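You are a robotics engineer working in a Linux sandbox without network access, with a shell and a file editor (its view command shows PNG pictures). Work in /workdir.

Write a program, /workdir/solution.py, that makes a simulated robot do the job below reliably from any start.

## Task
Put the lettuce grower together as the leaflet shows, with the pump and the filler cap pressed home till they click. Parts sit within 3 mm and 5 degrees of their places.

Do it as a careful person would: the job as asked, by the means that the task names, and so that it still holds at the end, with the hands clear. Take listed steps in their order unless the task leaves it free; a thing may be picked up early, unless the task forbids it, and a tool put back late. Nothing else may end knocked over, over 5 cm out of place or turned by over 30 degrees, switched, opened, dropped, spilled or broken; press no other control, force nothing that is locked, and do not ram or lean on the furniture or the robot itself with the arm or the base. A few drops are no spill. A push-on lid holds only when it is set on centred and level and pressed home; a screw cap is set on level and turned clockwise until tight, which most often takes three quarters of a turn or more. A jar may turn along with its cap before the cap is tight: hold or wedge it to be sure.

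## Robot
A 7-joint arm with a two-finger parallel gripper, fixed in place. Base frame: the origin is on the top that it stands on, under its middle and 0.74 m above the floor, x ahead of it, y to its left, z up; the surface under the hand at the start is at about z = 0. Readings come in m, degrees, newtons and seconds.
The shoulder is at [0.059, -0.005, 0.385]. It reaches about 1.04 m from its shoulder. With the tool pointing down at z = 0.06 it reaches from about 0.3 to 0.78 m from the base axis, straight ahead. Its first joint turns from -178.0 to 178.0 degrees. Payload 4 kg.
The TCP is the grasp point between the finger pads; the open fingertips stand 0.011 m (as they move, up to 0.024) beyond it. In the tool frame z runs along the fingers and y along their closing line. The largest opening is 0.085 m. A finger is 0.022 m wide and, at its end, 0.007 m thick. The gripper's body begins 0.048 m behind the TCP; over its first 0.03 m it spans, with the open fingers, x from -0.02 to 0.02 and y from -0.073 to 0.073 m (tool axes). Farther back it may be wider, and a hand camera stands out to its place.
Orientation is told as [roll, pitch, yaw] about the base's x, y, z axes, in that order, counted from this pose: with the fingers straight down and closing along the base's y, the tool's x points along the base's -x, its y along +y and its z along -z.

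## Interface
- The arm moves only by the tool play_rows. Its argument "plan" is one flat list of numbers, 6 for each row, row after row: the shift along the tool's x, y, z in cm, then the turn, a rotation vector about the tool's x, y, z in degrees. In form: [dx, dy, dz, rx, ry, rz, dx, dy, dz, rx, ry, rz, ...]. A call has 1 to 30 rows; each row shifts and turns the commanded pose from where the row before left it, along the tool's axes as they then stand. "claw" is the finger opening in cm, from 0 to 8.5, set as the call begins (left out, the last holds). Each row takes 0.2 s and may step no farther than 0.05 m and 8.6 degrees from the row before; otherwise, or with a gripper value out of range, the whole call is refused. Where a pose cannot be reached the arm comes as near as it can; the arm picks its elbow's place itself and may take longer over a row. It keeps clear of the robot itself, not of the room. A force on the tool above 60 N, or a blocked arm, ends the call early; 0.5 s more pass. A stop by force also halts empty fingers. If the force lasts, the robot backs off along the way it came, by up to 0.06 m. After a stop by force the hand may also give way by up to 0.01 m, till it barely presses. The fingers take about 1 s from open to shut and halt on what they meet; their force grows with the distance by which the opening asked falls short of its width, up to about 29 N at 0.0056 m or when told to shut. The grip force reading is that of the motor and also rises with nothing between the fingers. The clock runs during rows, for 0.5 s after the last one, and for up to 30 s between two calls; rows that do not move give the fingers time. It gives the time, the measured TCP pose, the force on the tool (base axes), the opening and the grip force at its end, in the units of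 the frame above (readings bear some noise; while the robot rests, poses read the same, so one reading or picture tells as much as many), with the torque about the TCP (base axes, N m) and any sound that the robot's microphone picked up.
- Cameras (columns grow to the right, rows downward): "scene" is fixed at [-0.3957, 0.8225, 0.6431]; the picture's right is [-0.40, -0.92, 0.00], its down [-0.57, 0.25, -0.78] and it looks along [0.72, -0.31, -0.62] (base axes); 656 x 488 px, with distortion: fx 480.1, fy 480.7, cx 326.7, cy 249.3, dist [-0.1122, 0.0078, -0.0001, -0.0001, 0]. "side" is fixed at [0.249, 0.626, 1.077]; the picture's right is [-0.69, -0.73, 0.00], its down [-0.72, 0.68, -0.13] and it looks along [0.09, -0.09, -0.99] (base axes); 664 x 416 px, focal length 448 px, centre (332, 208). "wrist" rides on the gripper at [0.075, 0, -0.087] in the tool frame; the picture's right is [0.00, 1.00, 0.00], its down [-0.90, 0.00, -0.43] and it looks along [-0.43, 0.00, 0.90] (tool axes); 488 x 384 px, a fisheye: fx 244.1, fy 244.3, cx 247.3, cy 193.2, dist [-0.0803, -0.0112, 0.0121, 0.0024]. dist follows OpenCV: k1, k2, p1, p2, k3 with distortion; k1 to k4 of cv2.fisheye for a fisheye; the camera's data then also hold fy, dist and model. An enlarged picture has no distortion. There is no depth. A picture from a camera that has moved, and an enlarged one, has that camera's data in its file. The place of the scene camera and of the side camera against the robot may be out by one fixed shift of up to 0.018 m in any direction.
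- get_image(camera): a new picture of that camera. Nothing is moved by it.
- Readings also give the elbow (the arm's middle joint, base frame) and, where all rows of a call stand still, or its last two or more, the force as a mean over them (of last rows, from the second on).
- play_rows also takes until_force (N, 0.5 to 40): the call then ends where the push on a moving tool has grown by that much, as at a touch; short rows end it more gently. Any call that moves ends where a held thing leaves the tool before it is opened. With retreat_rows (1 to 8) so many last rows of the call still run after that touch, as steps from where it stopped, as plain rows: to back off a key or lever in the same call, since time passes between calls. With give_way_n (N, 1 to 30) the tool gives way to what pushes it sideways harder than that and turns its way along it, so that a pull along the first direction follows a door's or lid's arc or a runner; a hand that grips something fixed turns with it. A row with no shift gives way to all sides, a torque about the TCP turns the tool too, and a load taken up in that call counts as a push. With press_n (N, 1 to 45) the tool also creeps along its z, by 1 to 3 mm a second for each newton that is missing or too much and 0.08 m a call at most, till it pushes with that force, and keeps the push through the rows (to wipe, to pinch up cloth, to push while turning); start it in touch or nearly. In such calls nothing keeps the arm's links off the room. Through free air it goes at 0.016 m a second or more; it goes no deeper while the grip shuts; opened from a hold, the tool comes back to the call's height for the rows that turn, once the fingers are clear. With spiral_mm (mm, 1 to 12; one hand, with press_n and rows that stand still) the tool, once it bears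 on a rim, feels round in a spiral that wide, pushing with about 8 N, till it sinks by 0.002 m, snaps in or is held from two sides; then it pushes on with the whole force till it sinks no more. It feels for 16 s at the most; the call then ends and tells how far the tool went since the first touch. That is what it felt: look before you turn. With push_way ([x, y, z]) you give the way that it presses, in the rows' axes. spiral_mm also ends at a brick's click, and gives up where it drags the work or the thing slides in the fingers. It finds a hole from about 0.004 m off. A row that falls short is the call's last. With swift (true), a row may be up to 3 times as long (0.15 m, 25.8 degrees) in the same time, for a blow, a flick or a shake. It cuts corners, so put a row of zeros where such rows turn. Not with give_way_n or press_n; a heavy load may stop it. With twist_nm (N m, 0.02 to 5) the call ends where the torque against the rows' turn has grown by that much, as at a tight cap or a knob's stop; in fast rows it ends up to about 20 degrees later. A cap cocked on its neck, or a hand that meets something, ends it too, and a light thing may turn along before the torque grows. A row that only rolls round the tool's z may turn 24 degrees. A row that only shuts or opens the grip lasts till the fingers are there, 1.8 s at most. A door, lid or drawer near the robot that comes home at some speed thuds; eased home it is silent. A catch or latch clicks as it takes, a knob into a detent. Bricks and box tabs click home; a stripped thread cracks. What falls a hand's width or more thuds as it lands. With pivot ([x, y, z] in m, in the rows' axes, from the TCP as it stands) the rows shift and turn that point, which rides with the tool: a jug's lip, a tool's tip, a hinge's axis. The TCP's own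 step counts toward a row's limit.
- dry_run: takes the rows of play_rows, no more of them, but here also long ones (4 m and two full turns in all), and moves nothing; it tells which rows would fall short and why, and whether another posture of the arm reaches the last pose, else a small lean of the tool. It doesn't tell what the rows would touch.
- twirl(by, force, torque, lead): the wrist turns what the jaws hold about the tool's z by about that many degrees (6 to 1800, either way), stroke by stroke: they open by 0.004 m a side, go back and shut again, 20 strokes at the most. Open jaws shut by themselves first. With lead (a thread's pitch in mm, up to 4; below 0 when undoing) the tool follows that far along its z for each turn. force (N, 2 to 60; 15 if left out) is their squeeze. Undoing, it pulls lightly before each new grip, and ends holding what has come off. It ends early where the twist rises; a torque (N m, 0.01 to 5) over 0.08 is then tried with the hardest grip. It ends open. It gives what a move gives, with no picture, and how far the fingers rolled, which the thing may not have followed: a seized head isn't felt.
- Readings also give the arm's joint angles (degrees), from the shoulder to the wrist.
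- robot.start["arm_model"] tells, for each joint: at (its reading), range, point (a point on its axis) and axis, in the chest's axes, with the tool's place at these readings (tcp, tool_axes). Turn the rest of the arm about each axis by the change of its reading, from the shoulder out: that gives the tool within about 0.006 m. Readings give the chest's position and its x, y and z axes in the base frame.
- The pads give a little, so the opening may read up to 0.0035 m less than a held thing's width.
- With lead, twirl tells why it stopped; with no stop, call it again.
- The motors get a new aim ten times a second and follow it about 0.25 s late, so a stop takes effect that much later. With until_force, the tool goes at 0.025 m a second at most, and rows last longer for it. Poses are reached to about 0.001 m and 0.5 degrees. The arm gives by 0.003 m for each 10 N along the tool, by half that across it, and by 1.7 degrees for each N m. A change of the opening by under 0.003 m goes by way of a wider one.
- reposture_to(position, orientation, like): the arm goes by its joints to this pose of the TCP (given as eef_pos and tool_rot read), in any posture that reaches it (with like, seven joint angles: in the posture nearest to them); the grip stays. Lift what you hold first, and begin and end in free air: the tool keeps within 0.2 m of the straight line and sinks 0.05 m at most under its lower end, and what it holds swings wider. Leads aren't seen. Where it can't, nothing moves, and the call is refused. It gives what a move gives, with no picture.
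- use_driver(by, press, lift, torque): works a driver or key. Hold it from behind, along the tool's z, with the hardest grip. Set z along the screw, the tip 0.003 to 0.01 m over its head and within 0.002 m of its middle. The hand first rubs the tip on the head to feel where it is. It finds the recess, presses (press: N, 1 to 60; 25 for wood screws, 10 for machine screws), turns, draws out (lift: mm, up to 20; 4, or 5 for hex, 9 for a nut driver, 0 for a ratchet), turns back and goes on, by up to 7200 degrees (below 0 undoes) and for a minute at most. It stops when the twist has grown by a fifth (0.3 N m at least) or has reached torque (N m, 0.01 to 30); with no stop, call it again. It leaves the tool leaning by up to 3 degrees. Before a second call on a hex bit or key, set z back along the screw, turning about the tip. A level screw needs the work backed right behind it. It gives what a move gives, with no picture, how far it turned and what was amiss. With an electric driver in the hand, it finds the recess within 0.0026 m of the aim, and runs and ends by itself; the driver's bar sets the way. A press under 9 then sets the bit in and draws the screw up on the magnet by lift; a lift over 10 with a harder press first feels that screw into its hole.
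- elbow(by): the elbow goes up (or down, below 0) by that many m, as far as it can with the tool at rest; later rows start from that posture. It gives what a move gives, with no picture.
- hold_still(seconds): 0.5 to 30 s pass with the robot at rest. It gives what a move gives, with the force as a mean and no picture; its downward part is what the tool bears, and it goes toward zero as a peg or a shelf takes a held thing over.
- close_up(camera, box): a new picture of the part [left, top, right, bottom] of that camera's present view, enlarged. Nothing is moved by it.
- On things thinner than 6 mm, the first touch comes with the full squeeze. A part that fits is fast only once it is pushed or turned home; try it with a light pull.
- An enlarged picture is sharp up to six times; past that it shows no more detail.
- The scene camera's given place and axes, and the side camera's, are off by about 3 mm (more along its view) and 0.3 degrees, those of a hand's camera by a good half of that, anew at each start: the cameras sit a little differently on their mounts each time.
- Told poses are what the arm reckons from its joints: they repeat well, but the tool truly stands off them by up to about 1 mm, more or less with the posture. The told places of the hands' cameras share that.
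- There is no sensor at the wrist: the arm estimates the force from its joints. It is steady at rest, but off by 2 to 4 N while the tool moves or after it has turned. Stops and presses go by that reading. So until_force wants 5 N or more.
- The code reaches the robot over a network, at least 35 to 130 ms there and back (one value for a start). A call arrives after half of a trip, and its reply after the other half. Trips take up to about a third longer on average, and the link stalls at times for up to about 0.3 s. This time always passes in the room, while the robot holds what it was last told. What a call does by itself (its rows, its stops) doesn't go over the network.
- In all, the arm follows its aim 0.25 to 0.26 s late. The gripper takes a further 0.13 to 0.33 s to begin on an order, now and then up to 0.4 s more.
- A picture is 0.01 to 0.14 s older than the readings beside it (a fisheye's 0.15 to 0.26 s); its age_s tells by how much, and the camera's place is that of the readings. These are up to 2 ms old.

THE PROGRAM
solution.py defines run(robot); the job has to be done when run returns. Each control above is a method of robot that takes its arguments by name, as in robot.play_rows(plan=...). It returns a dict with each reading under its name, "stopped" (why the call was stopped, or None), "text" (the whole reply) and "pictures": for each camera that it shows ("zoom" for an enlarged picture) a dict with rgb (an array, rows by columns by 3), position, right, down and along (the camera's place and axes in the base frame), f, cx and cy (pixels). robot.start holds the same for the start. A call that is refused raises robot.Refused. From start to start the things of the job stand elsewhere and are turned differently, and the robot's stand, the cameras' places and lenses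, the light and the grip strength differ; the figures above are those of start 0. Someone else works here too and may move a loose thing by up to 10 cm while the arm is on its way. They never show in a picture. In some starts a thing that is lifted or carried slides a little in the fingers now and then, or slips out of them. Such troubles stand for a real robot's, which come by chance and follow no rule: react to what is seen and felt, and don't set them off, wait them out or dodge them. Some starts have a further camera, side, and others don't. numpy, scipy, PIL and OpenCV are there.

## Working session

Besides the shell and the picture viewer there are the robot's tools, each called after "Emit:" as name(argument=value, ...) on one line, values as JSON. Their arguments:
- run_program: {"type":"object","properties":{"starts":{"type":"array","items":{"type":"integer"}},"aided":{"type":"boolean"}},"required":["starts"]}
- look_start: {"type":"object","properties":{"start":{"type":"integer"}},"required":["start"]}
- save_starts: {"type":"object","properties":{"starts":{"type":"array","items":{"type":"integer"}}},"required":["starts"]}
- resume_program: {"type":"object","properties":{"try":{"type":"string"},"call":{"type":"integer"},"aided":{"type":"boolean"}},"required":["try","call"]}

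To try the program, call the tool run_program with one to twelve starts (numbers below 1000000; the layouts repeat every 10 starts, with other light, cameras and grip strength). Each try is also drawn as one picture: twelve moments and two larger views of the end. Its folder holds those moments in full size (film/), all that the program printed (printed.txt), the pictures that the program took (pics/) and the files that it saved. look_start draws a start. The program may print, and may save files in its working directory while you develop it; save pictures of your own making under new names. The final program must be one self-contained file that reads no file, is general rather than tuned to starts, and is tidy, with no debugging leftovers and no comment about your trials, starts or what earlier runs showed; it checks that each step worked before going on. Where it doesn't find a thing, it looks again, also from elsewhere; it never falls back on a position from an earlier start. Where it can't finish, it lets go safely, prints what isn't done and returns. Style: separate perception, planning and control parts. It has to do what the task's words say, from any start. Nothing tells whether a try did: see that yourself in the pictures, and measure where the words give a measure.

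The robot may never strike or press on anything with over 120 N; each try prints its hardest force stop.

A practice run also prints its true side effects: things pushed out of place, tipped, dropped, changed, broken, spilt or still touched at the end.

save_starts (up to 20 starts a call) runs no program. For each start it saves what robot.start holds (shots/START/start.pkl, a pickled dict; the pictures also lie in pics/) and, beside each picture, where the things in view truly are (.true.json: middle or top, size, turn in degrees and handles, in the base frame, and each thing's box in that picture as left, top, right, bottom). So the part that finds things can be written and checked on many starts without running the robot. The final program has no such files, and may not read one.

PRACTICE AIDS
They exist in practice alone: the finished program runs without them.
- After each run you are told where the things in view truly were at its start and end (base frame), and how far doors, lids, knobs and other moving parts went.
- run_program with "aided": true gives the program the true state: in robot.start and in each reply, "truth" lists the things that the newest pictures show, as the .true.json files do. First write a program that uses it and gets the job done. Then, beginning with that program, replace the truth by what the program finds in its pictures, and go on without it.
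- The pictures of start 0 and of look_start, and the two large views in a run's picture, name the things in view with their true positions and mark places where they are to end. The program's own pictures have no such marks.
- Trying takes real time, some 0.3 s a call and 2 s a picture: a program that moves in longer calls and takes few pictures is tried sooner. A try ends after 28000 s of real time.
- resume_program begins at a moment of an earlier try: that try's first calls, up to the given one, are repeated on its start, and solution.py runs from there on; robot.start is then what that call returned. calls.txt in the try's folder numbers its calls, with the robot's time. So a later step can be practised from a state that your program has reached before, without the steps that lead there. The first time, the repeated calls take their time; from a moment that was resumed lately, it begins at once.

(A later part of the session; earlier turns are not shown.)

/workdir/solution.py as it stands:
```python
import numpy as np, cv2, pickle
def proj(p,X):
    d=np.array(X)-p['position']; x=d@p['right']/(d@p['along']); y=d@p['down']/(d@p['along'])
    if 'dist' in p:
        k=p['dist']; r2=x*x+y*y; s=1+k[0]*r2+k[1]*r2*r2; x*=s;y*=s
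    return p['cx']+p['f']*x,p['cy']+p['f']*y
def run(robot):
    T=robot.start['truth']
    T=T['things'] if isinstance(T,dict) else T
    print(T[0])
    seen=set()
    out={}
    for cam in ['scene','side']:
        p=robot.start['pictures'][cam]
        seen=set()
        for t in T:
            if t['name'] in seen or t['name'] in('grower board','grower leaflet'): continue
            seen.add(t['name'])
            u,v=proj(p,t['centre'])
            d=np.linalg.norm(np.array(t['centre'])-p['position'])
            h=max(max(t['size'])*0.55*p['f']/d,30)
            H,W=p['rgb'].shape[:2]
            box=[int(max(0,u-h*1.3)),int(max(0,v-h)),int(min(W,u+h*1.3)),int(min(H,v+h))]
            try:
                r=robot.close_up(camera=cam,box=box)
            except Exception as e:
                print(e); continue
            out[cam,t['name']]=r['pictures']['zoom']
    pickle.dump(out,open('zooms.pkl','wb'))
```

View /workdir/v.png

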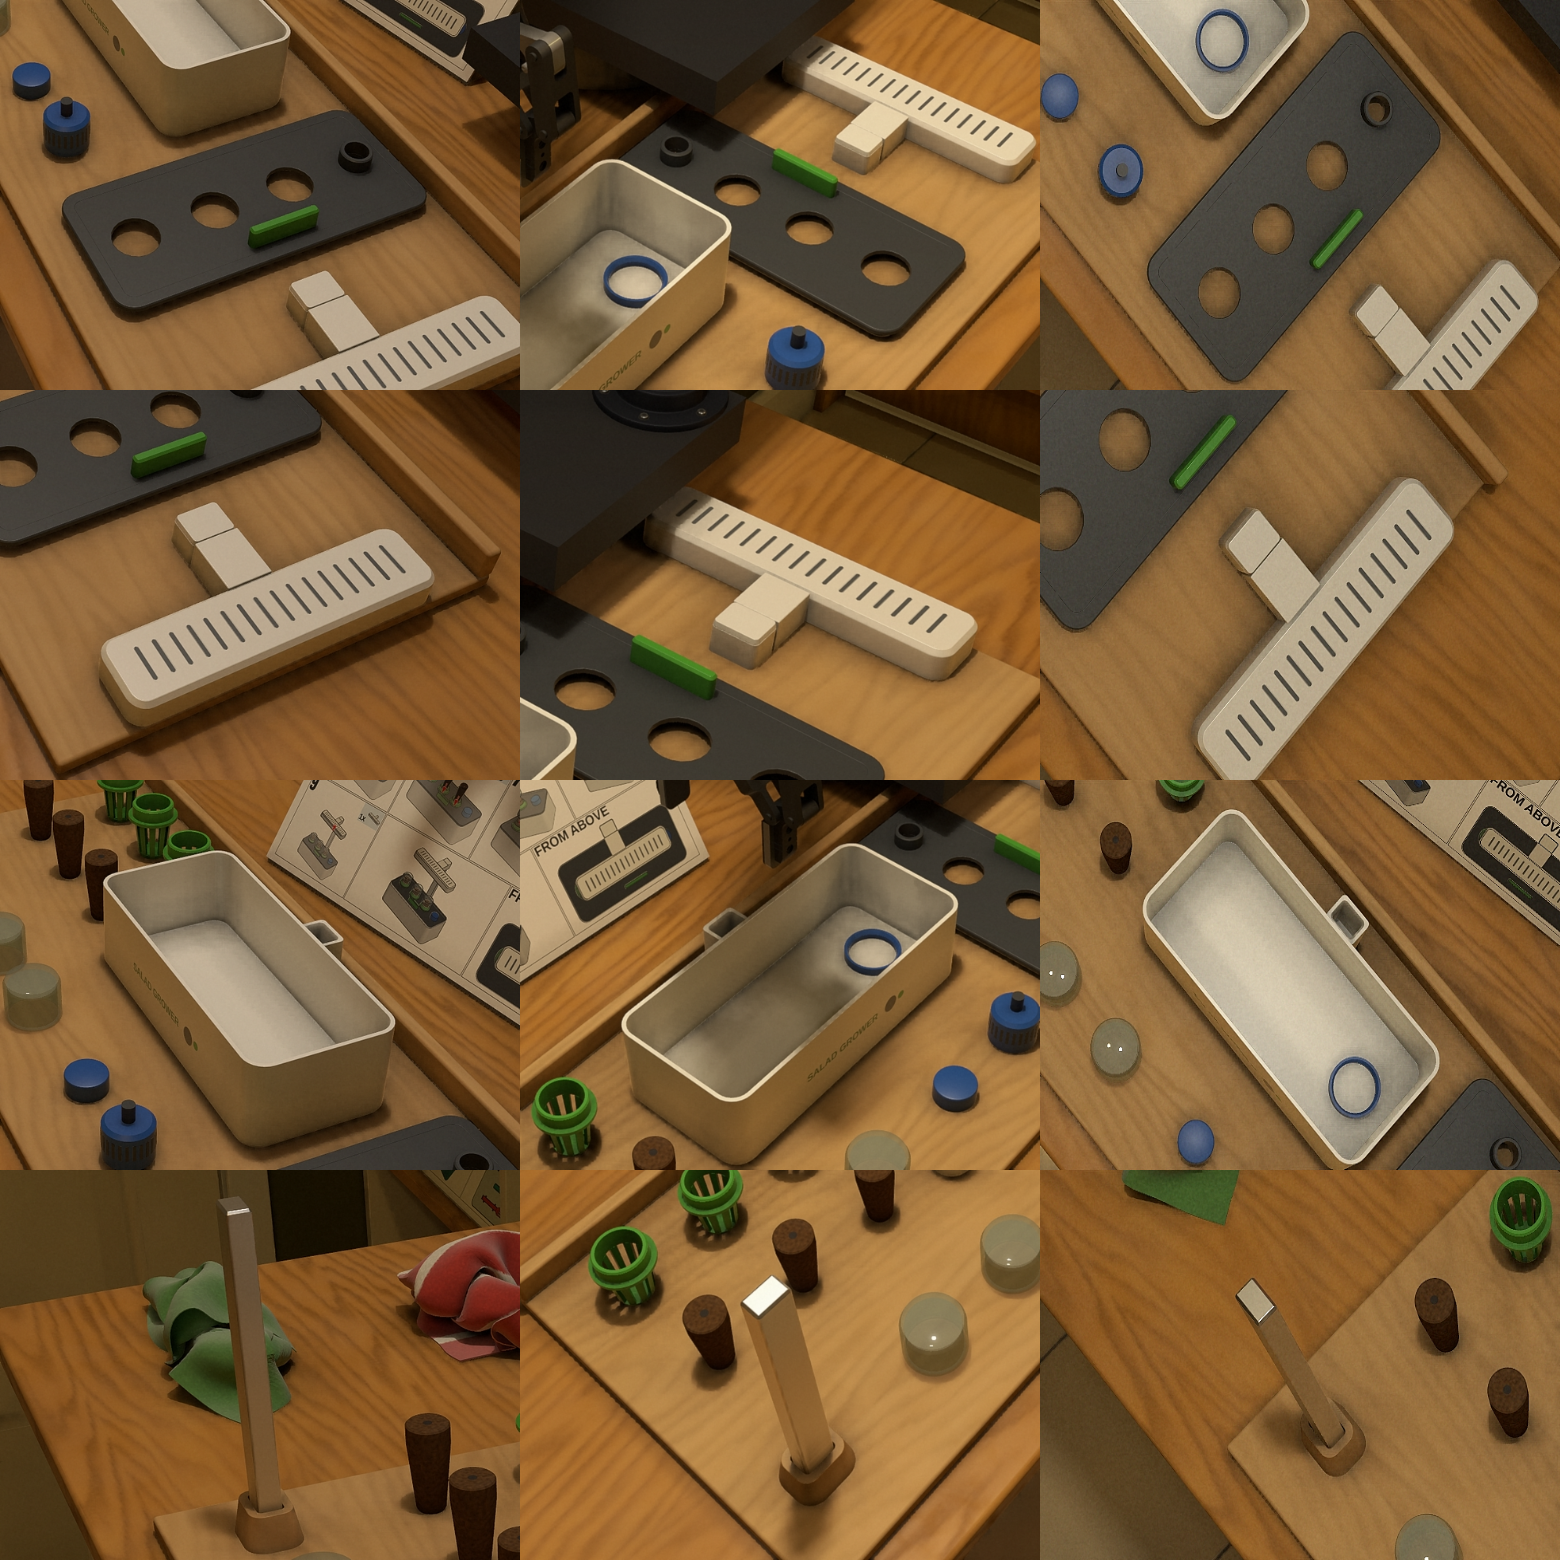

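View /workdir/v2.png

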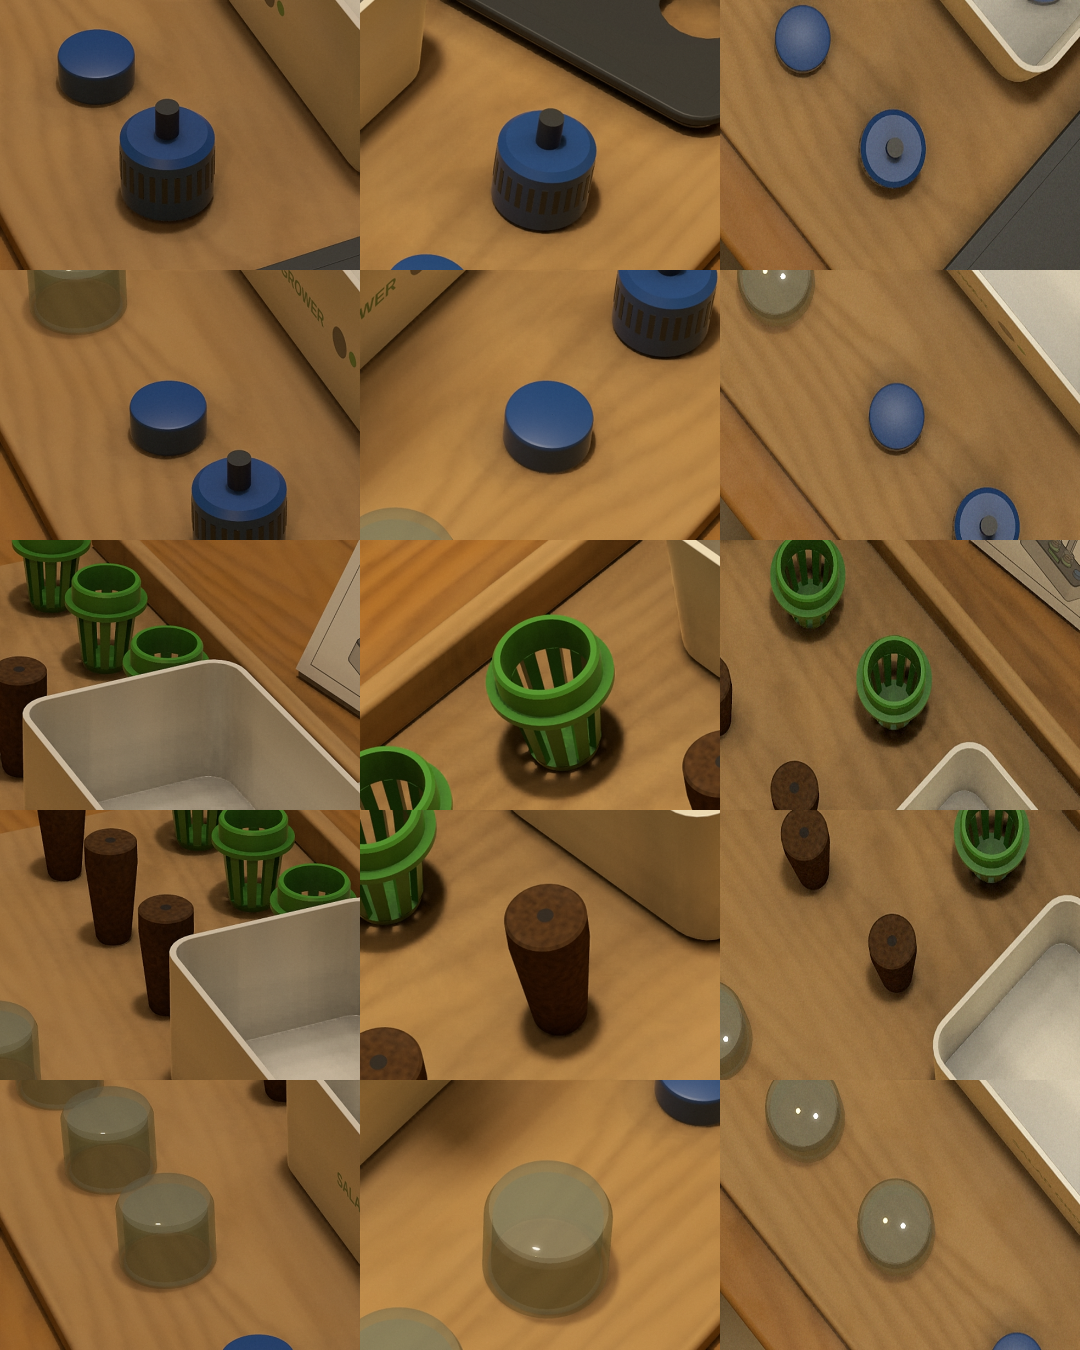

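```bash
cd /workdir; mkdir -p dev; cat > dev/cam.py <<'EOF'
import numpy as np, cv2, pickle
def project(p,X):
    d=np.asarray(X,float)-p['position']
    x=d@p['right'];y=d@p['down'];z=d@p['along']
    k=p.get('dist')
    if p.get('model')=='fisheye':
        r=np.hypot(x,y)+1e-12; t=np.arctan2(r,z); t2=t*t
        s=t*(1+t2*(k[0]+t2*(k[1]+t2*(k[2]+t2*k[3]))))/r
        a,b=x*s,y*s
    else:
        a,b=x/z,y/z
        if k is not None:
            r2=a*a+b*b; s=1+r2*(k[0]+r2*(k[1]+r2*k[4]))
            a,b=a*s+2*k[2]*a*b+k[3]*(r2+2*a*a), b*s+k[2]*(r2+2*b*b)+2*k[3]*a*b
    return np.stack([p['cx']+p['f']*a,p['cy']+p.get('fy',p['f'])*b],-1)
def ortho(p,x0,x1,y0,y1,z,res):
    xs=np.arange(x0,x1,res); ys=np.arange(y1,y0,-res)
    X,Y=np.meshgrid(xs,ys)
    uv=project(p,np.stack([X,Y,np.full_like(X,z)],-1)).astype(np.float32)
    return cv2.remap(np.ascontiguousarray(p['rgb'][...,::-1]),uv[...,0],uv[...,1],cv2.INTER_CUBIC)
def grid(im,x0,x1,y0,y1,res,step):
    im=im.copy()
    for x in np.arange(np.ceil(x0/step)*step,x1,step):
        u=int(round((x-x0)/res)); cv2.line(im,(u,0),(u,im.shape[0]),(0,255,255),1); cv2.putText(im,f'{x:.2f}',(u+2,12),0,0.4,(255,255,255))
    for y in np.arange(np.ceil(y0/step)*step,y1,step):
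        v=int(round((y1-y)/res)); cv2.line(im,(0,v),(im.shape[1],v),(0,255,255),1); cv2.putText(im,f'{y:.2f}',(2,v-2),0,0.4,(255,255,255))
    return im
def start(i): return pickle.load(open(f'/workdir/shots/{i}/start.pkl','rb'))
EOF
cd dev; python3 -c "
from cam import *
ims=[]
for i,c in [(2,'side'),(5,'side'),(4,'side'),(6,'scene'),(4,'scene'),(1,'scene')]:
    p=start(i)['pictures'][c]; print(p['position'])
    im=ortho(p,-0.25,0.25,-0.2,0.35,0.10,0.001)
    im=np.clip((im/255.)**0.6*255,0,255).astype(np.uint8)
    ims.append(grid(im,-0.25,0.25,-0.2,0.35,0.001,0.1))
cv2.imwrite('../v.png',np.vstack([np.hstack(ims[:3]),np.hstack(ims[3:])]))
"
```

```text
[0.2929 0.6894 1.071 ]
[0.3696 0.725  1.3875]
[0.6211 0.498  1.0387]
[1.0708 0.9609 0.9974]
[-0.4345  0.5383  1.1538]
[1.1007 0.2736 0.6733]
```

View /workdir/v.png

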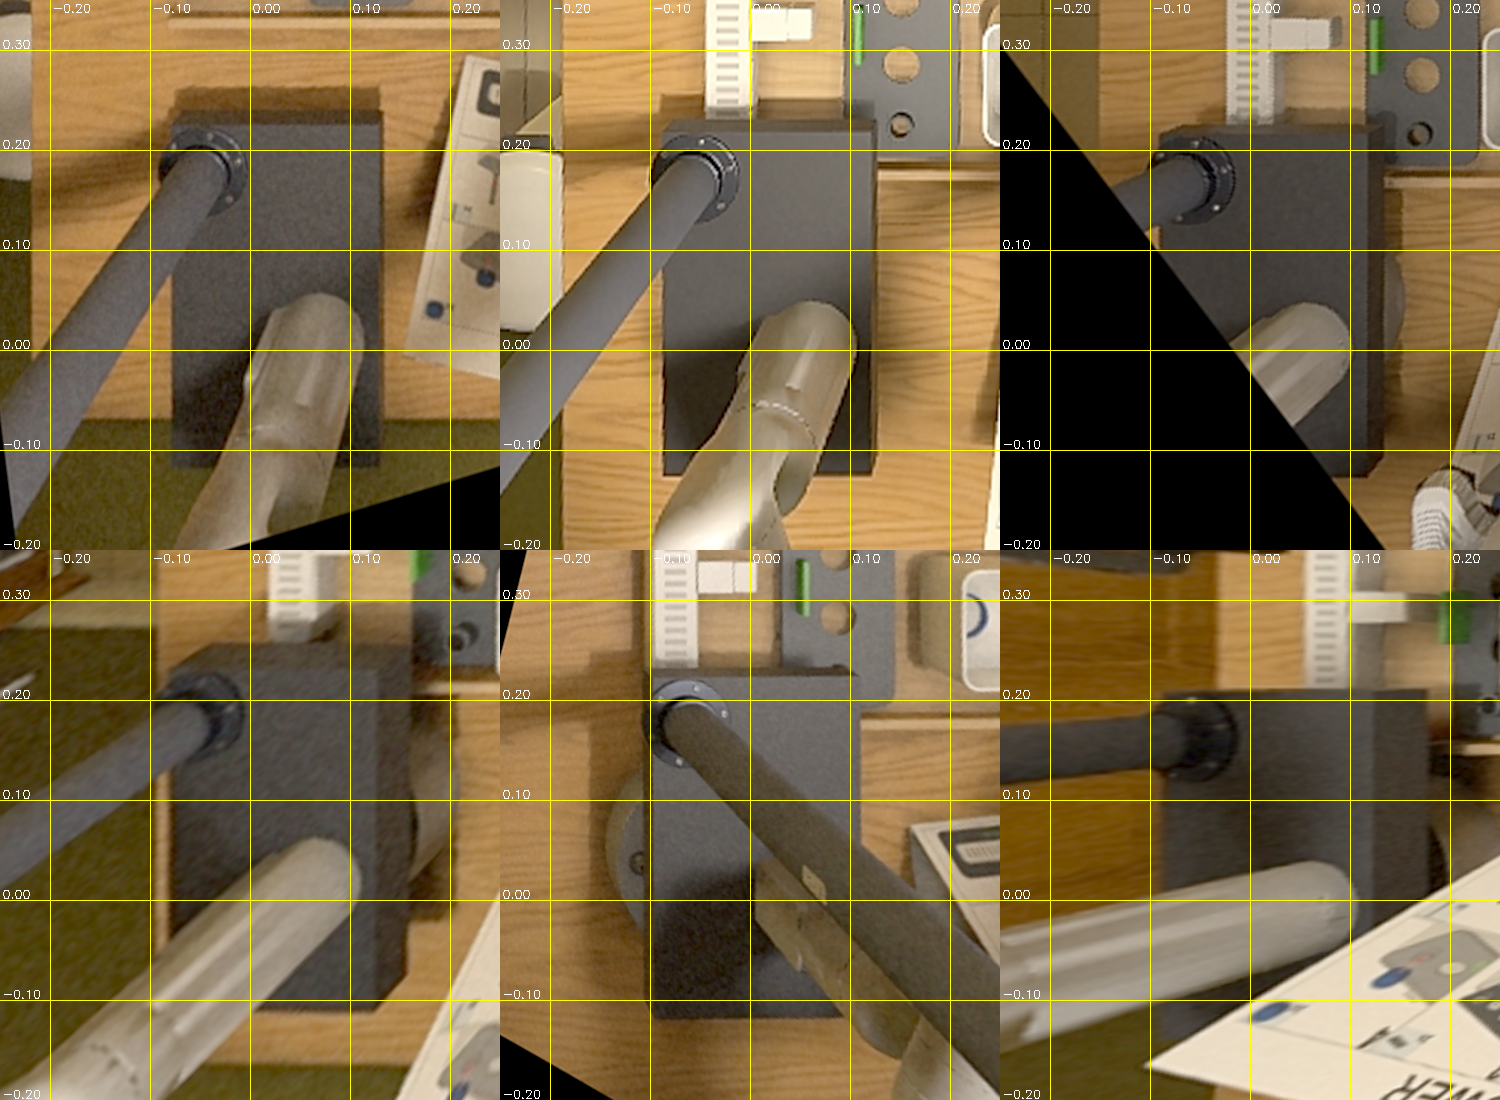

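```bash
cd /workdir
cat > dev/base.py <<'EOF'
import numpy as np, cv2, pickle, time
from scipy.spatial.transform import Rotation as Rot
R0=np.diag([-1.,1,-1])
def rpy(r): return Rot.from_euler('xyz',r,degrees=True).as_matrix()@R0
def torpy(R): return Rot.from_matrix(R@R0).as_euler('xyz',degrees=True)
def Rz(a): return Rot.from_euler('z',a,degrees=True).as_matrix()
def orient(yaw,tilt=0): return Rz(yaw)@Rot.from_euler('y',-tilt,degrees=True).as_matrix()@R0
def proj(p,X):
    d=np.asarray(X,float)-p['position']
    x=d@p['right'];y=d@p['down'];z=d@p['along']
    k=p.get('dist')
    if p.get('model')=='fisheye':
        r=np.hypot(x,y)+1e-12; t=np.arctan2(r,z); t2=t*t
        s=t*(1+t2*(k[0]+t2*(k[1]+t2*(k[2]+t2*k[3]))))/r
        a,b=x*s,y*s
    else:
        a,b=x/z,y/z
        if k is not None:
            r2=a*a+b*b; s=1+r2*(k[0]+r2*k[1]); a,b=a*s,b*s
    return np.stack([p['cx']+p['f']*a,p['cy']+p.get('fy',p['f'])*b],-1)
class Arm:
    def __init__(s,robot):
        s.r=robot; s.last=robot.start; s.p=np.array(s.last['eef_pos']); s.R=rpy(s.last['tool_rot']); s.log={}
    def show(s,tag=''):
        l=s.last
        print(tag,'t',l['time_s'],l['eef_pos'],l['tool_rot'],'err',np.round((np.array(l['eef_pos'])-s.p)*1000,1),'F',l['contact_force'],'w',l['width'],l['finger_force'],l['stopped'] or '',l.get('sound',''))
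    def sync(s):
        s.p=np.array(s.last['eef_pos']); s.R=rpy(s.last['tool_rot'])
    def go(s,p,R=None,step=0.04,rstep=7,pad=0,**kw):
        p=np.array(p,float); R=s.R if R is None else R
        s.sync()
        rv=Rot.from_matrix(s.R.T@R).as_rotvec()
        n=int(max(1,np.ceil(np.linalg.norm(p-s.p)/step),np.ceil(np.degrees(np.linalg.norm(rv))/rstep)))
        rows=[];Rc=s.R;dR=Rot.from_rotvec(rv/n).as_matrix()
        for i in range(n):
            rows.append(list(Rc.T@(p-s.p)/n*100)+list(np.degrees(rv/n))); Rc=Rc@dR
        rows+=[[0]*6]*pad
        s.p=p;s.R=R
        for i in range(0,len(rows),30):
            s.last=s.r.play_rows(plan=[float(v) for r in rows[i:i+30] for v in r],**kw)
            if s.last['stopped']: break
        return s.last
    def claw(s,w,n=3):
        s.last=s.r.play_rows(plan=[0.]*6*n,claw=w*100); return s.last
    def pic(s,name,cam='wrist'):
        r=s.r.get_image(camera=cam); p=r['pictures'][cam]; p['tool']=(s.last['eef_pos'],s.last['tool_rot'],s.last['width']); s.log[name]=p
        if cam=='wrist': s.w=p
        return p
    def zoom(s,name,X,h,cam='wrist'):
        p=s.w if cam=='wrist' else s.r.start['pictures'][cam]
        u,v=proj(p,X); d=np.linalg.norm(np.array(X)-p['position']); H,W=p['rgb'].shape[:2]
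        h=h*p['f']/d
        box=[int(max(0,u-h*W/H)),int(max(0,v-h)),int(min(W,u+h*W/H)),int(min(H,v+h))]
        z=s.r.close_up(camera=cam,box=box)['pictures']['zoom']; z['tool']=(s.last['eef_pos'],s.last['tool_rot'],s.last['width']); s.log[name]=z; return z
    def save(s): pickle.dump(s.log,open('log.pkl','wb'))
EOF
cat > dev/e1.py <<'EOF'
def run(robot):
    a=Arm(robot)
    T={}
    for t in robot.start['truth']: T.setdefault(t['name'],[]).append(np.array(t['centre']))
    a.go([0.36,0.42,0.33],orient(0)); a.show()
    print(a.last['text']); print(a.last.keys(), list(a.last['pictures']))
    a.pic('survey0')
    a.go([0.30,0.42,0.40],orient(50)); a.show(); a.pic('survey1')
    tank=T['grower tank'][0]
    def look(name,X,h,yaw,z,size,off=0):
        R=orient(yaw)
        p=np.array([X[0],X[1],z])+Rz(yaw)@[off,0,0]
        a.go(p,R,pad=1); a.show(name); print(a.last['joint angles'])
        a.pic(name); a.zoom(name+'_z',[X[0],X[1],h],size)
    for yaw in (0,90):
        look(f'tank{yaw}',tank,0.09,yaw,0.22,0.13)
        look(f'ring{yaw}',tank+[-0.09,0.013,0],0.02,yaw,0.14,0.04)
        look(f'socket{yaw}',tank+[0,-0.062,0],0.08,yaw,0.16,0.03)
    for yaw in (90,0):
        look(f'pump{yaw}',T['water pump'][0],0.04,yaw,0.13,0.035)
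        look(f'cap{yaw}',T['filler cap'][0],0.02,yaw,0.13,0.035)
        look(f'dome{yaw}',T['clear dome'][0],0.03,yaw,0.13,0.04)
        look(f'pod{yaw}',T['seed pod'][0],0.05,yaw,0.13,0.04)
        look(f'basket{yaw}',T['net basket'][0],0.05,yaw,0.13,0.04)
    a.go([0.3,0.45,0.2])
    for yaw in (90,180):
        look(f'deck{yaw}',T['grow deck'][0],0.02,yaw,0.2,0.13)
        a.zoom(f'deckh{yaw}',T['grow deck'][0]+[-0.045,0,0],0.04)
        a.zoom(f'deckf{yaw}',T['grow deck'][0]+[0,-0.1,0],0.03)
        look(f'hood{yaw}',T['lamp hood'][0],0.03,yaw,0.2,0.11)
        a.zoom(f'hoodn{yaw}',T['lamp hood'][0]+[0.03,0,0],0.04)
    a.save()
EOF
cat dev/base.py dev/e1.py > solution.py
```

```text
(no output)
```

Emit:
run_program(starts=[0], aided=true)

```text
start 0: the program ran to its end; ended at 49 s after 71 calls; force stops 0; side effects: none; picture: runs/004_start0/film.png
truly, at the start (base frame, m): grow deck middle [0.088, 0.448, 0.027], turned -90.0 degrees; net basket middle [0.522, 0.353, 0.04], turned -180.0 degrees; seed pod middle [0.517, 0.443, 0.043], turned -180.0 degrees; clear dome middle [0.402, 0.553, 0.031], turned -180.0 degrees; net basket middle [0.602, 0.353, 0.04], turned -180.0 degrees; seed pod middle [0.597, 0.443, 0.043], turned -180.0 degrees; clear dome middle [0.487, 0.553, 0.031], turned -180.0 degrees; net basket middle [0.682, 0.353, 0.04], turned -180.0 degrees; seed pod middle [0.677, 0.443, 0.043], turned -180.0 degrees; clear dome middle [0.572, 0.553, 0.031], turned -180.0 degrees; lamp post middle [0.687, 0.553, 0.122], turned -180.0 degrees; lamp hood middle [-0.062, 0.453, 0.024], turned -90.0 degrees; water pump middle [0.217, 0.548, 0.036], turned -180.0 degrees; filler cap middle [0.297, 0.548, 0.02], turned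 -180.0 degrees; grower leaflet middle [0.371, 0.114, 0.133], turned -169.0 degrees; grower tank middle [0.322, 0.395, 0.051], turned -180.0 degrees
truly, at the end (base frame, m): grow deck middle [0.088, 0.448, 0.027], turned -90.0 degrees; net basket middle [0.522, 0.353, 0.04], turned -180.0 degrees; seed pod middle [0.517, 0.443, 0.043], turned -180.0 degrees; clear dome middle [0.402, 0.553, 0.031], turned -180.0 degrees; net basket middle [0.602, 0.353, 0.04], turned -180.0 degrees; seed pod middle [0.597, 0.443, 0.043], turned -180.0 degrees; clear dome middle [0.487, 0.553, 0.031], turned -180.0 degrees; net basket middle [0.682, 0.353, 0.04], turned -180.0 degrees; seed pod middle [0.677, 0.443, 0.043], turned -180.0 degrees; clear dome middle [0.572, 0.553, 0.031], turned -180.0 degrees; lamp post middle [0.687, 0.553, 0.122], turned -180.0 degrees; lamp hood middle [-0.062, 0.453, 0.024], turned -90.0 degrees; water pump middle [0.217, 0.548, 0.036], turned -180.0 degrees; filler cap middle [0.297, 0.548, 0.02], turned -180.0 degrees; grower tank middle [0.322, 0.395, 0.051], turned -180.0 degrees; grower board middle [0.312, 0.453, 0.019], turned -180.0 degrees
0.1395] [0.0, -0.1, 89.9] err [-1.1 -0.  -0.5] F [-0.6, 2.5, 2.2] w 0.0851 0.1  
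[33.5, 54.7, -55.7, 105.4, 57.1, 53.3, 153.4]
socket90 t 17.9 [0.3222, 0.3331, 0.1603] [0.3, 0.2, 89.9] err [0.2 0.1 0.3] F [-1.5, 3.0, 1.0] w 0.0851 0.1  
[15.6, 52.3, -59.0, 107.8, 55.6, 55.1, 168.7]
pump90 t 21.0 [0.2177, 0.5471, 0.1306] [-0.2, 0.0, 90.2] err [ 0.7 -0.9  0.6] F [-0.3, 1.8, 2.2] w 0.0851 0.1  
[48.7, 64.6, -53.8, 77.6, 54.0, 64.7, 160.7]
cap90 t 23.0 [0.2969, 0.5485, 0.1295] [0.0, 0.1, 89.9] err [-0.1  0.5 -0.5] F [0.7, 2.4, 2.1] w 0.0851 0.1  
[43.6, 67.1, -53.8, 70.0, 53.4, 67.9, 171.3]
dome90 t 25.0 [0.382, 0.5513, 0.1297] [0.1, 0.0, 89.6] err [-20.   -1.7  -0.3] F [-1.7, 2.9, 1.6] w 0.0851 0.1  
[36.7, 90.0, -99.0, 57.9, 94.8, 97.6, 175.4]
pod90 t 25.9 [0.3849, 0.5481, 0.1297] [0.0, -0.1, 89.7] err [-132.1  105.1   -0.3] F [-2.4, 3.3, 1.6] w 0.0851 0.2  
[36.1, 90.0, -98.9, 58.3, 94.6, 97.5, 175.5]
basket90 t 26.8 [0.4032, 0.5223, 0.1296] [0.1, -0.2, 89.2] err [-118.8  169.3   -0.4] F [-0.8, 3.5, 2.2] w 0.0851 0.0  
[32.0, 90.5, -99.6, 62.2, 94.9, 98.1, 175.4]
pump0 t 30.3 [0.2168, 0.5484, 0.1288] [-0.1, -0.2, 0.0] err [-0.2  0.4 -1.2] F [1.0, 0.6, 0.1] w 0.0851 0.1  
[44.0, 91.6, -100.3, 76.9, 94.1, 99.9, 59.7]
cap0 t 31.8 [0.298, 0.5477, 0.1299] [-0.2, 0.1, -0.1] err [ 1.  -0.3 -0.1] F [-2.1, 0.7, -1.1] w 0.0851 0.0  
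[39.1, 91.3, -100.5, 69.7, 94.8, 99.6, 71.7]
dome0 t 33.3 [0.4014, 0.5529, 0.1306] [0.1, 0.1, 0.0] err [-0.6 -0.1  0.6] F [-1.2, -0.1, -0.6] w 0.0851 0.1  
[36.9, 90.4, -100.6, 54.1, 96.5, 98.3, 89.5]
pod0 t 35.0 [0.5171, 0.4437, 0.1294] [0.2, 0.1, 0.0] err [ 0.1  0.7 -0.6] F [-0.9, 0.2, -0.8] w 0.0851 0.1  
[21.0, 90.9, -100.8, 58.4, 96.3, 98.6, 101.2]
basket0 t 36.4 [0.5221, 0.3525, 0.1307] [-0.2, -0.2, 0.0] err [ 0.1 -0.5  0.7] F [-0.8, 0.3, -0.7] w 0.0851 0.1  
[8.2, 91.0, -99.9, 74.2, 93.9, 99.4, 97.9]
deck90 t 43.4 [0.0876, 0.4486, 0.1992] [-0.2, 0.3, 89.8] err [-0.4  0.6 -0.8] F [-0.1, 3.9, 2.3] w 0.0851 0.0  
[46.5, 80.5, -99.8, 100.9, 78.5, 97.9, 120.8]
hood90 t 45.2 [-0.0628, 0.4519, 0.2011] [0.1, -0.3, 90.1] err [-0.8 -1.1  1.1] F [1.1, 3.3, 2.2] w 0.0851 0.0  
[65.8, 78.6, -97.3, 97.6, 78.0, 95.4, 105.3]
deck180 t 48.1 [0.0447, 0.4489, 0.1994] [0.1, -0.1, 153.0] err [-43.3   0.9  -0.6] F [-1.1, 2.4, 3.2] w 0.0851 0.0  
[57.1, 94.4, -117.2, 101.3, 88.9, 117.4, 175.4]
hood180 t 49.1 [0.042, 0.4477, 0.2004] [0.1, 0.1, 153.4] err [104.   -5.3   0.4] F [-0.1, 3.3, 3.0] w 0.0851 0.1  
[57.4, 94.2, -117.0, 101.5, 88.7, 117.3, 175.2]
```

```bash
cd /workdir; head -32 runs/004_start0/printed.txt; head -8 runs/004_start0/calls.txt | cut -c1-250; python3 -c "
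import cv2,numpy as np,pickle
a=pickle.load(open('runs/004_start0/log.pkl','rb'))
print({k:(v['rgb'].shape[:2],round(v['f'])) for k,v in a.items()})
g=lambda n: cv2.resize(a[n]['rgb'][...,::-1],(488,384))
N=['survey0','survey1','tank0','ring0','ring0_z','socket0_z','pump0','pump0_z','dome0_z','deck90','hood90','hoodn90']
cv2.imwrite('v.png',np.vstack([np.hstack([g(n) for n in N[i:i+3]]) for i in range(0,12,3)]))"
```

```text
 t 2.7 [0.3612, 0.4197, 0.3308] [0.0, 0.0, 0.1] err [ 1.2 -0.3  0.8] F [-0.3, 0.6, -0.3] w 0.0851 0.0  
time_s: 2.7
eef_pos: [0.3612, 0.4197, 0.3308]
tool_rot: [0.0, 0.0, 0.1]
contact_force: [-0.3, 0.6, -0.3]
wrist_torque: [0.02, -0.19, -0.27]
width: 0.0851
finger_force: 0.0
joint angles: [30.8, 38.1, -43.0, 76.6, 25.8, 75.1, 105.9]
elbow: [0.284, 0.125, 0.718]
joints allow a turn about the tool's z of: [340.0, -90.0]
chest position: [-0.0, 0.0, 0.3847]
chest axes: [[1.0, 0.0, 0.0], [0.0, 1.0, 0.0], [0.0, 0.0, 1.0]]
dict_keys(['stopped', 'text', 'time_s', 'eef_pos', 'tool_rot', 'contact_force', 'wrist_torque', 'width', 'finger_force', 'joint angles', 'elbow', "joints allow a turn about the tool's z of", 'chest position', 'chest axes', 'truth', 'pictures']) []
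 t 5.7 [0.2996, 0.4212, 0.399] [0.1, -0.1, 50.0] err [-0.4  1.2 -1. ] F [-0.7, 2.2, 1.1] w 0.0851 0.1  
tank0 t 8.1 [0.3214, 0.3942, 0.2198] [-0.3, 0.2, -0.1] err [-0.6 -0.8 -0.2] F [-0.3, 1.8, 0.0] w 0.0851 0.0  
[32.0, 40.6, -39.2, 95.3, 29.9, 55.4, 97.9]
ring0 t 9.8 [0.2326, 0.4079, 0.1396] [-0.1, -0.3, 0.0] err [ 0.6 -0.1 -0.4] F [0.9, 1.1, 1.0] w 0.0851 0.1  
[45.7, 44.8, -32.8, 105.7, 36.5, 40.6, 80.4]
socket0 t 11.3 [0.3219, 0.3329, 0.1601] [0.2, 0.0, 0.0] err [-0.1 -0.1  0.1] F [-1.1, 1.1, -0.1] w 0.0851 0.0  
[27.4, 41.5, -36.2, 108.9, 36.1, 41.4, 95.2]
tank90 t 14.8 [0.3226, 0.3949, 0.2202] [0.1, -0.2, 89.9] err [ 0.6 -0.1  0.2] F [-0.9, 3.2, 1.7] w 0.0851 0.1  
[21.1, 51.1, -63.0, 95.2, 49.4, 65.7, 172.4]
ring90 t 16.5 [0.2309, 0.408, 0.1395] [0.0, -0.1, 89.9] err [-1.1 -0.  -0.5] F [-0.6, 2.5, 2.2] w 0.0851 0.1  
[33.5, 54.7, -55.7, 105.4, 57.1, 53.3, 153.4]
socket90 t 17.9 [0.3222, 0.3331, 0.1603] [0.3, 0.2, 89.9] err [0.2 0.1 0.3] F [-1.5, 3.0, 1.0] w 0.0851 0.1  
[15.6, 52.3, -59.0, 107.8, 55.6, 55.1, 168.7]
pump90 t 21.0 [0.2177, 0.5471, 0.1306] [-0.2, 0.0, 90.2] err [ 0.7 -0.9  0.6] F [-0.3, 1.8, 2.2] w 0.0851 0.1  
[48.7, 64.6, -53.8, 77.6, 54.0, 64.7, 160.7]
cap90 t 23.0 [0.2969, 0.5485, 0.1295] [0.0, 0.1, 89.9] err [-0.1  0.5 -0.5] F [0.7, 2.4, 2.1] w 0.0851 0.1  
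[43.6, 67.1, -53.8, 70.0, 53.4, 67.9, 171.3]
dome90 t 25.0 [0.382, 0.5513, 0.1297] [0.1, 0.0, 89.6] err [-20.   -1.7  -0.3] F [-1.7, 2.9, 1.6] w 0.0851 0.1  
1 2.7 s play_rows
2 2.8 s get_image
3 5.7 s play_rows
4 5.8 s get_image
5 8.1 s play_rows
6 8.2 s get_image
7 8.2 s close_up
8 9.8 s play_rows
{'survey0': ((384, 488), 244), 'survey1': ((384, 488), 244), 'tank0': ((384, 488), 244), 'tank0_z': ((488, 488), 180), 'ring0': ((384, 488), 244), 'ring0_z': ((488, 488), 993), 'socket0': ((384, 488), 244), 'socket0_z': ((488, 488), 1141), 'tank90': ((384, 488), 244), 'tank90_z': ((488, 488), 178), 'ring90': ((384, 488), 244), 'ring90_z': ((488, 488), 996), 'socket90': ((384, 488), 244), 'socket90_z': ((488, 488), 1139), 'pump90': ((384, 488), 244), 'pump90_z': ((488, 488), 1018), 'cap90': ((384, 488), 244), 'cap90_z': ((488, 488), 1093), 'dome90': ((384, 488), 244), 'dome90_z': ((488, 488), 910), 'pod90': ((384, 488), 244), 'pod90_z': ((488, 488), 271), 'basket90': ((384, 488), 244), 'basket90_z': ((488, 488), 293), 'pump0': ((384, 488), 244), 'pump0_z': ((488, 488), 997), 'cap0': ((384, 488), 244), 'cap0_z': ((488, 488), 1103), 'dome0': ((384, 488), 244), 'dome0_z': ((488, 488), 922), 'pod0': ((384, 488), 244), 'pod0_z': ((488, 488), 825), 'basket0': ((384, 488), 244), 'basket0_z': ((488, 488), 832), 'deck90': ((384, 488), 244), 'deck90_z': ((488, 488), 261), 'deckh90': ((488, 488), 1190), 'deckf90': ((488, 488), 1351), 'hood90': ((384, 488), 244), 'hood90_z': ((488, 488), 340), 'hoodn90': ((488, 488), 1241), 'deck180': ((384, 488), 244), 'deck180_z': ((488, 488), 157), 'deckh180': ((488, 488), 1222), 'deckf180': ((488, 488), 1233), 'hood180': ((384, 488), 244), 'hood180_z': ((488, 488), 420), 'hoodn180': ((488, 488), 1398)}
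```

View /workdir/v.png

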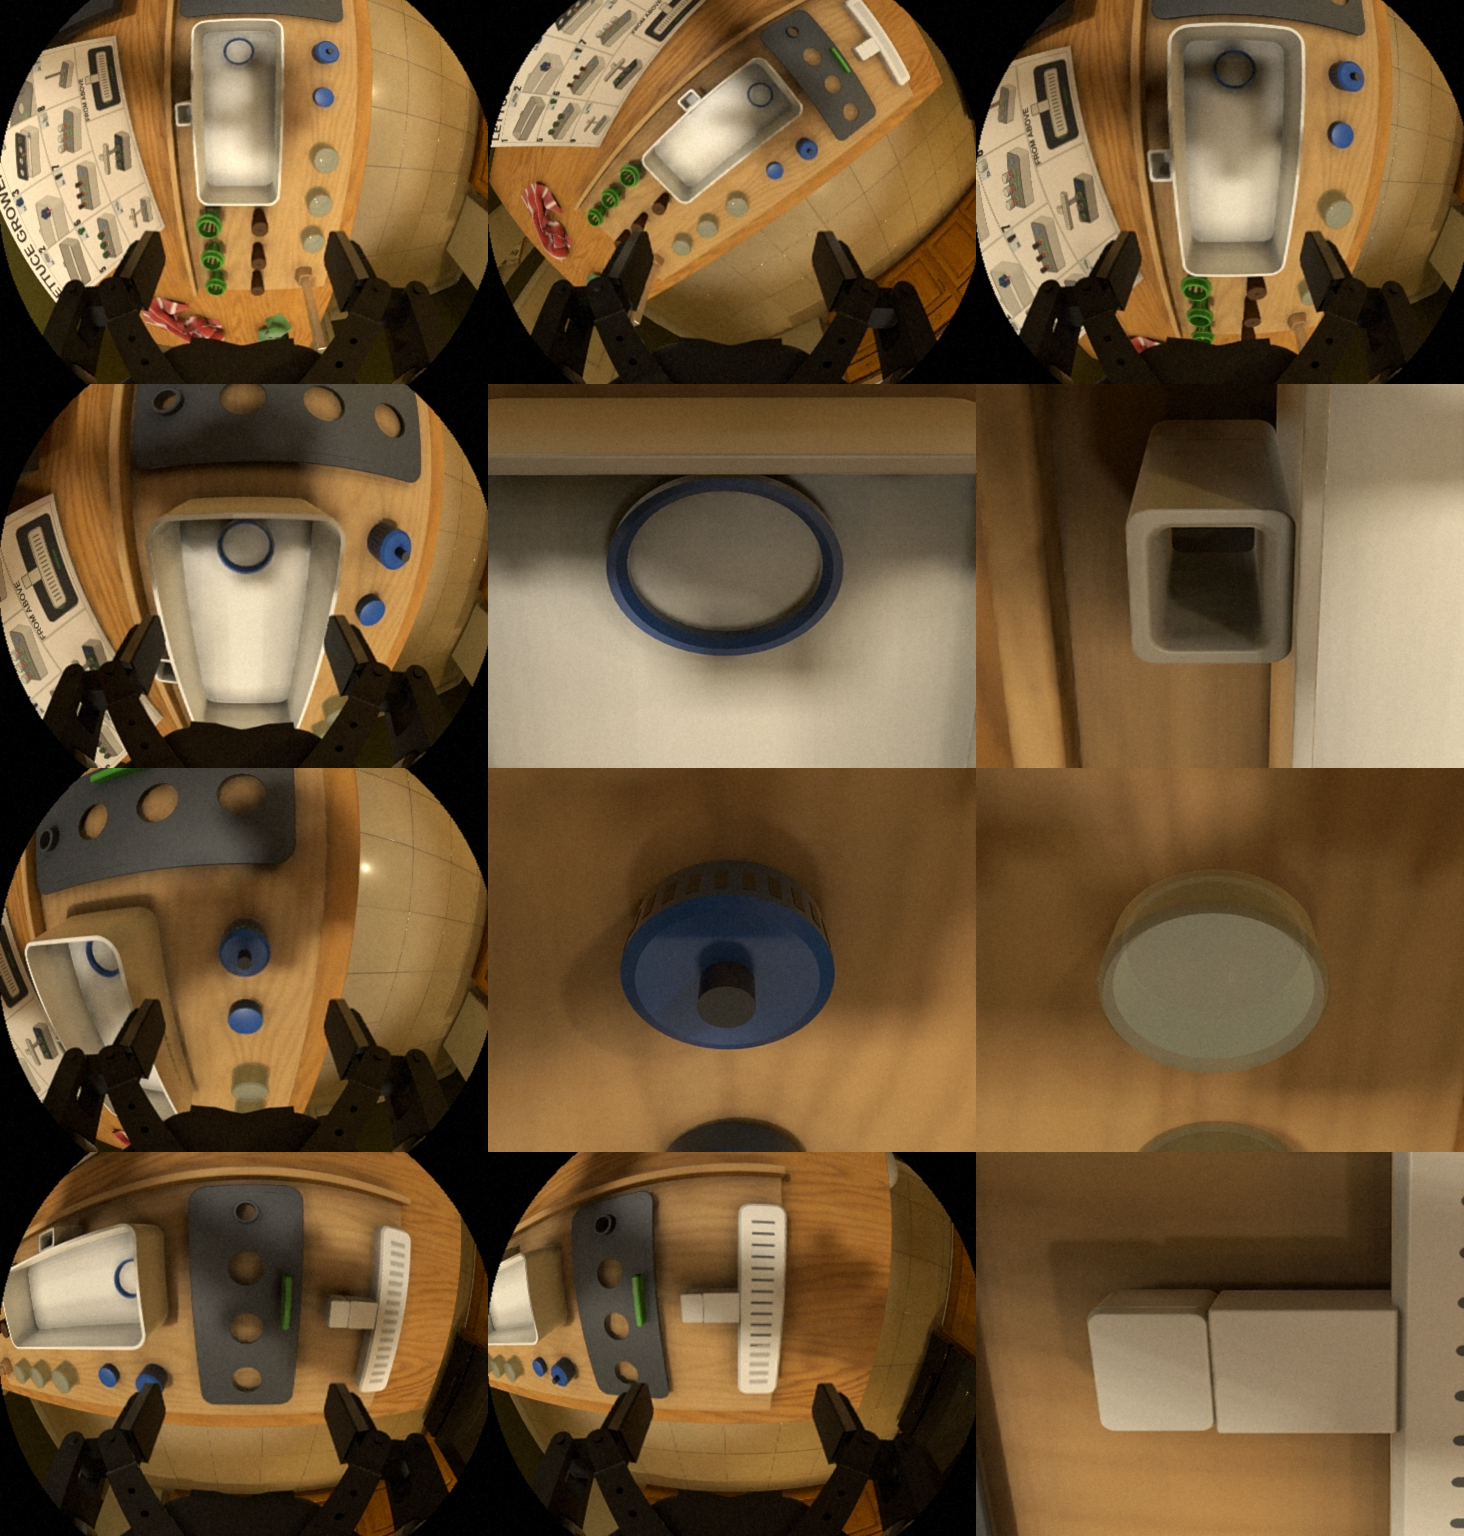

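```bash
cd /workdir
cd dev; python3 -c "
from cam import *
a=pickle.load(open('../runs/004_start0/log.pkl','rb'))
def o(n,c,h,z,step=0.01):
    res=2*h/480
    im=ortho(a[n],c[0]-h,c[0]+h,c[1]-h,c[1]+h,z,res)[:480,:480]
    im=np.clip((im/255.)**0.7*255,0,255).astype(np.uint8)
    g=grid(im,c[0]-h,c[0]+h,c[1]-h,c[1]+h,res,step)
    return cv2.addWeighted(im,0.6,g,0.4,0)
L=[o('ring0_z',(0.232,0.408),0.035,0.02),o('ring90_z',(0.232,0.408),0.035,0.02),o('socket0_z',(0.322,0.333),0.025,0.08),o('socket90_z',(0.322,0.333),0.025,0.08),
o('deck90_z',(0.088,0.448),0.15,0.022,0.05),o('deckh90',(0.045,0.448),0.04,0.042),o('deckf90',(0.088,0.348),0.03,0.03),o('hood90_z',(-0.062,0.453),0.125,0.036,0.05),o('hoodn90',(-0.032,0.453),0.04,0.036)]
cv2.imwrite('../v.png',np.vstack([np.hstack(L[i:i+3]) for i in range(0,9,3)]))
"
```

```text
(no output)
```

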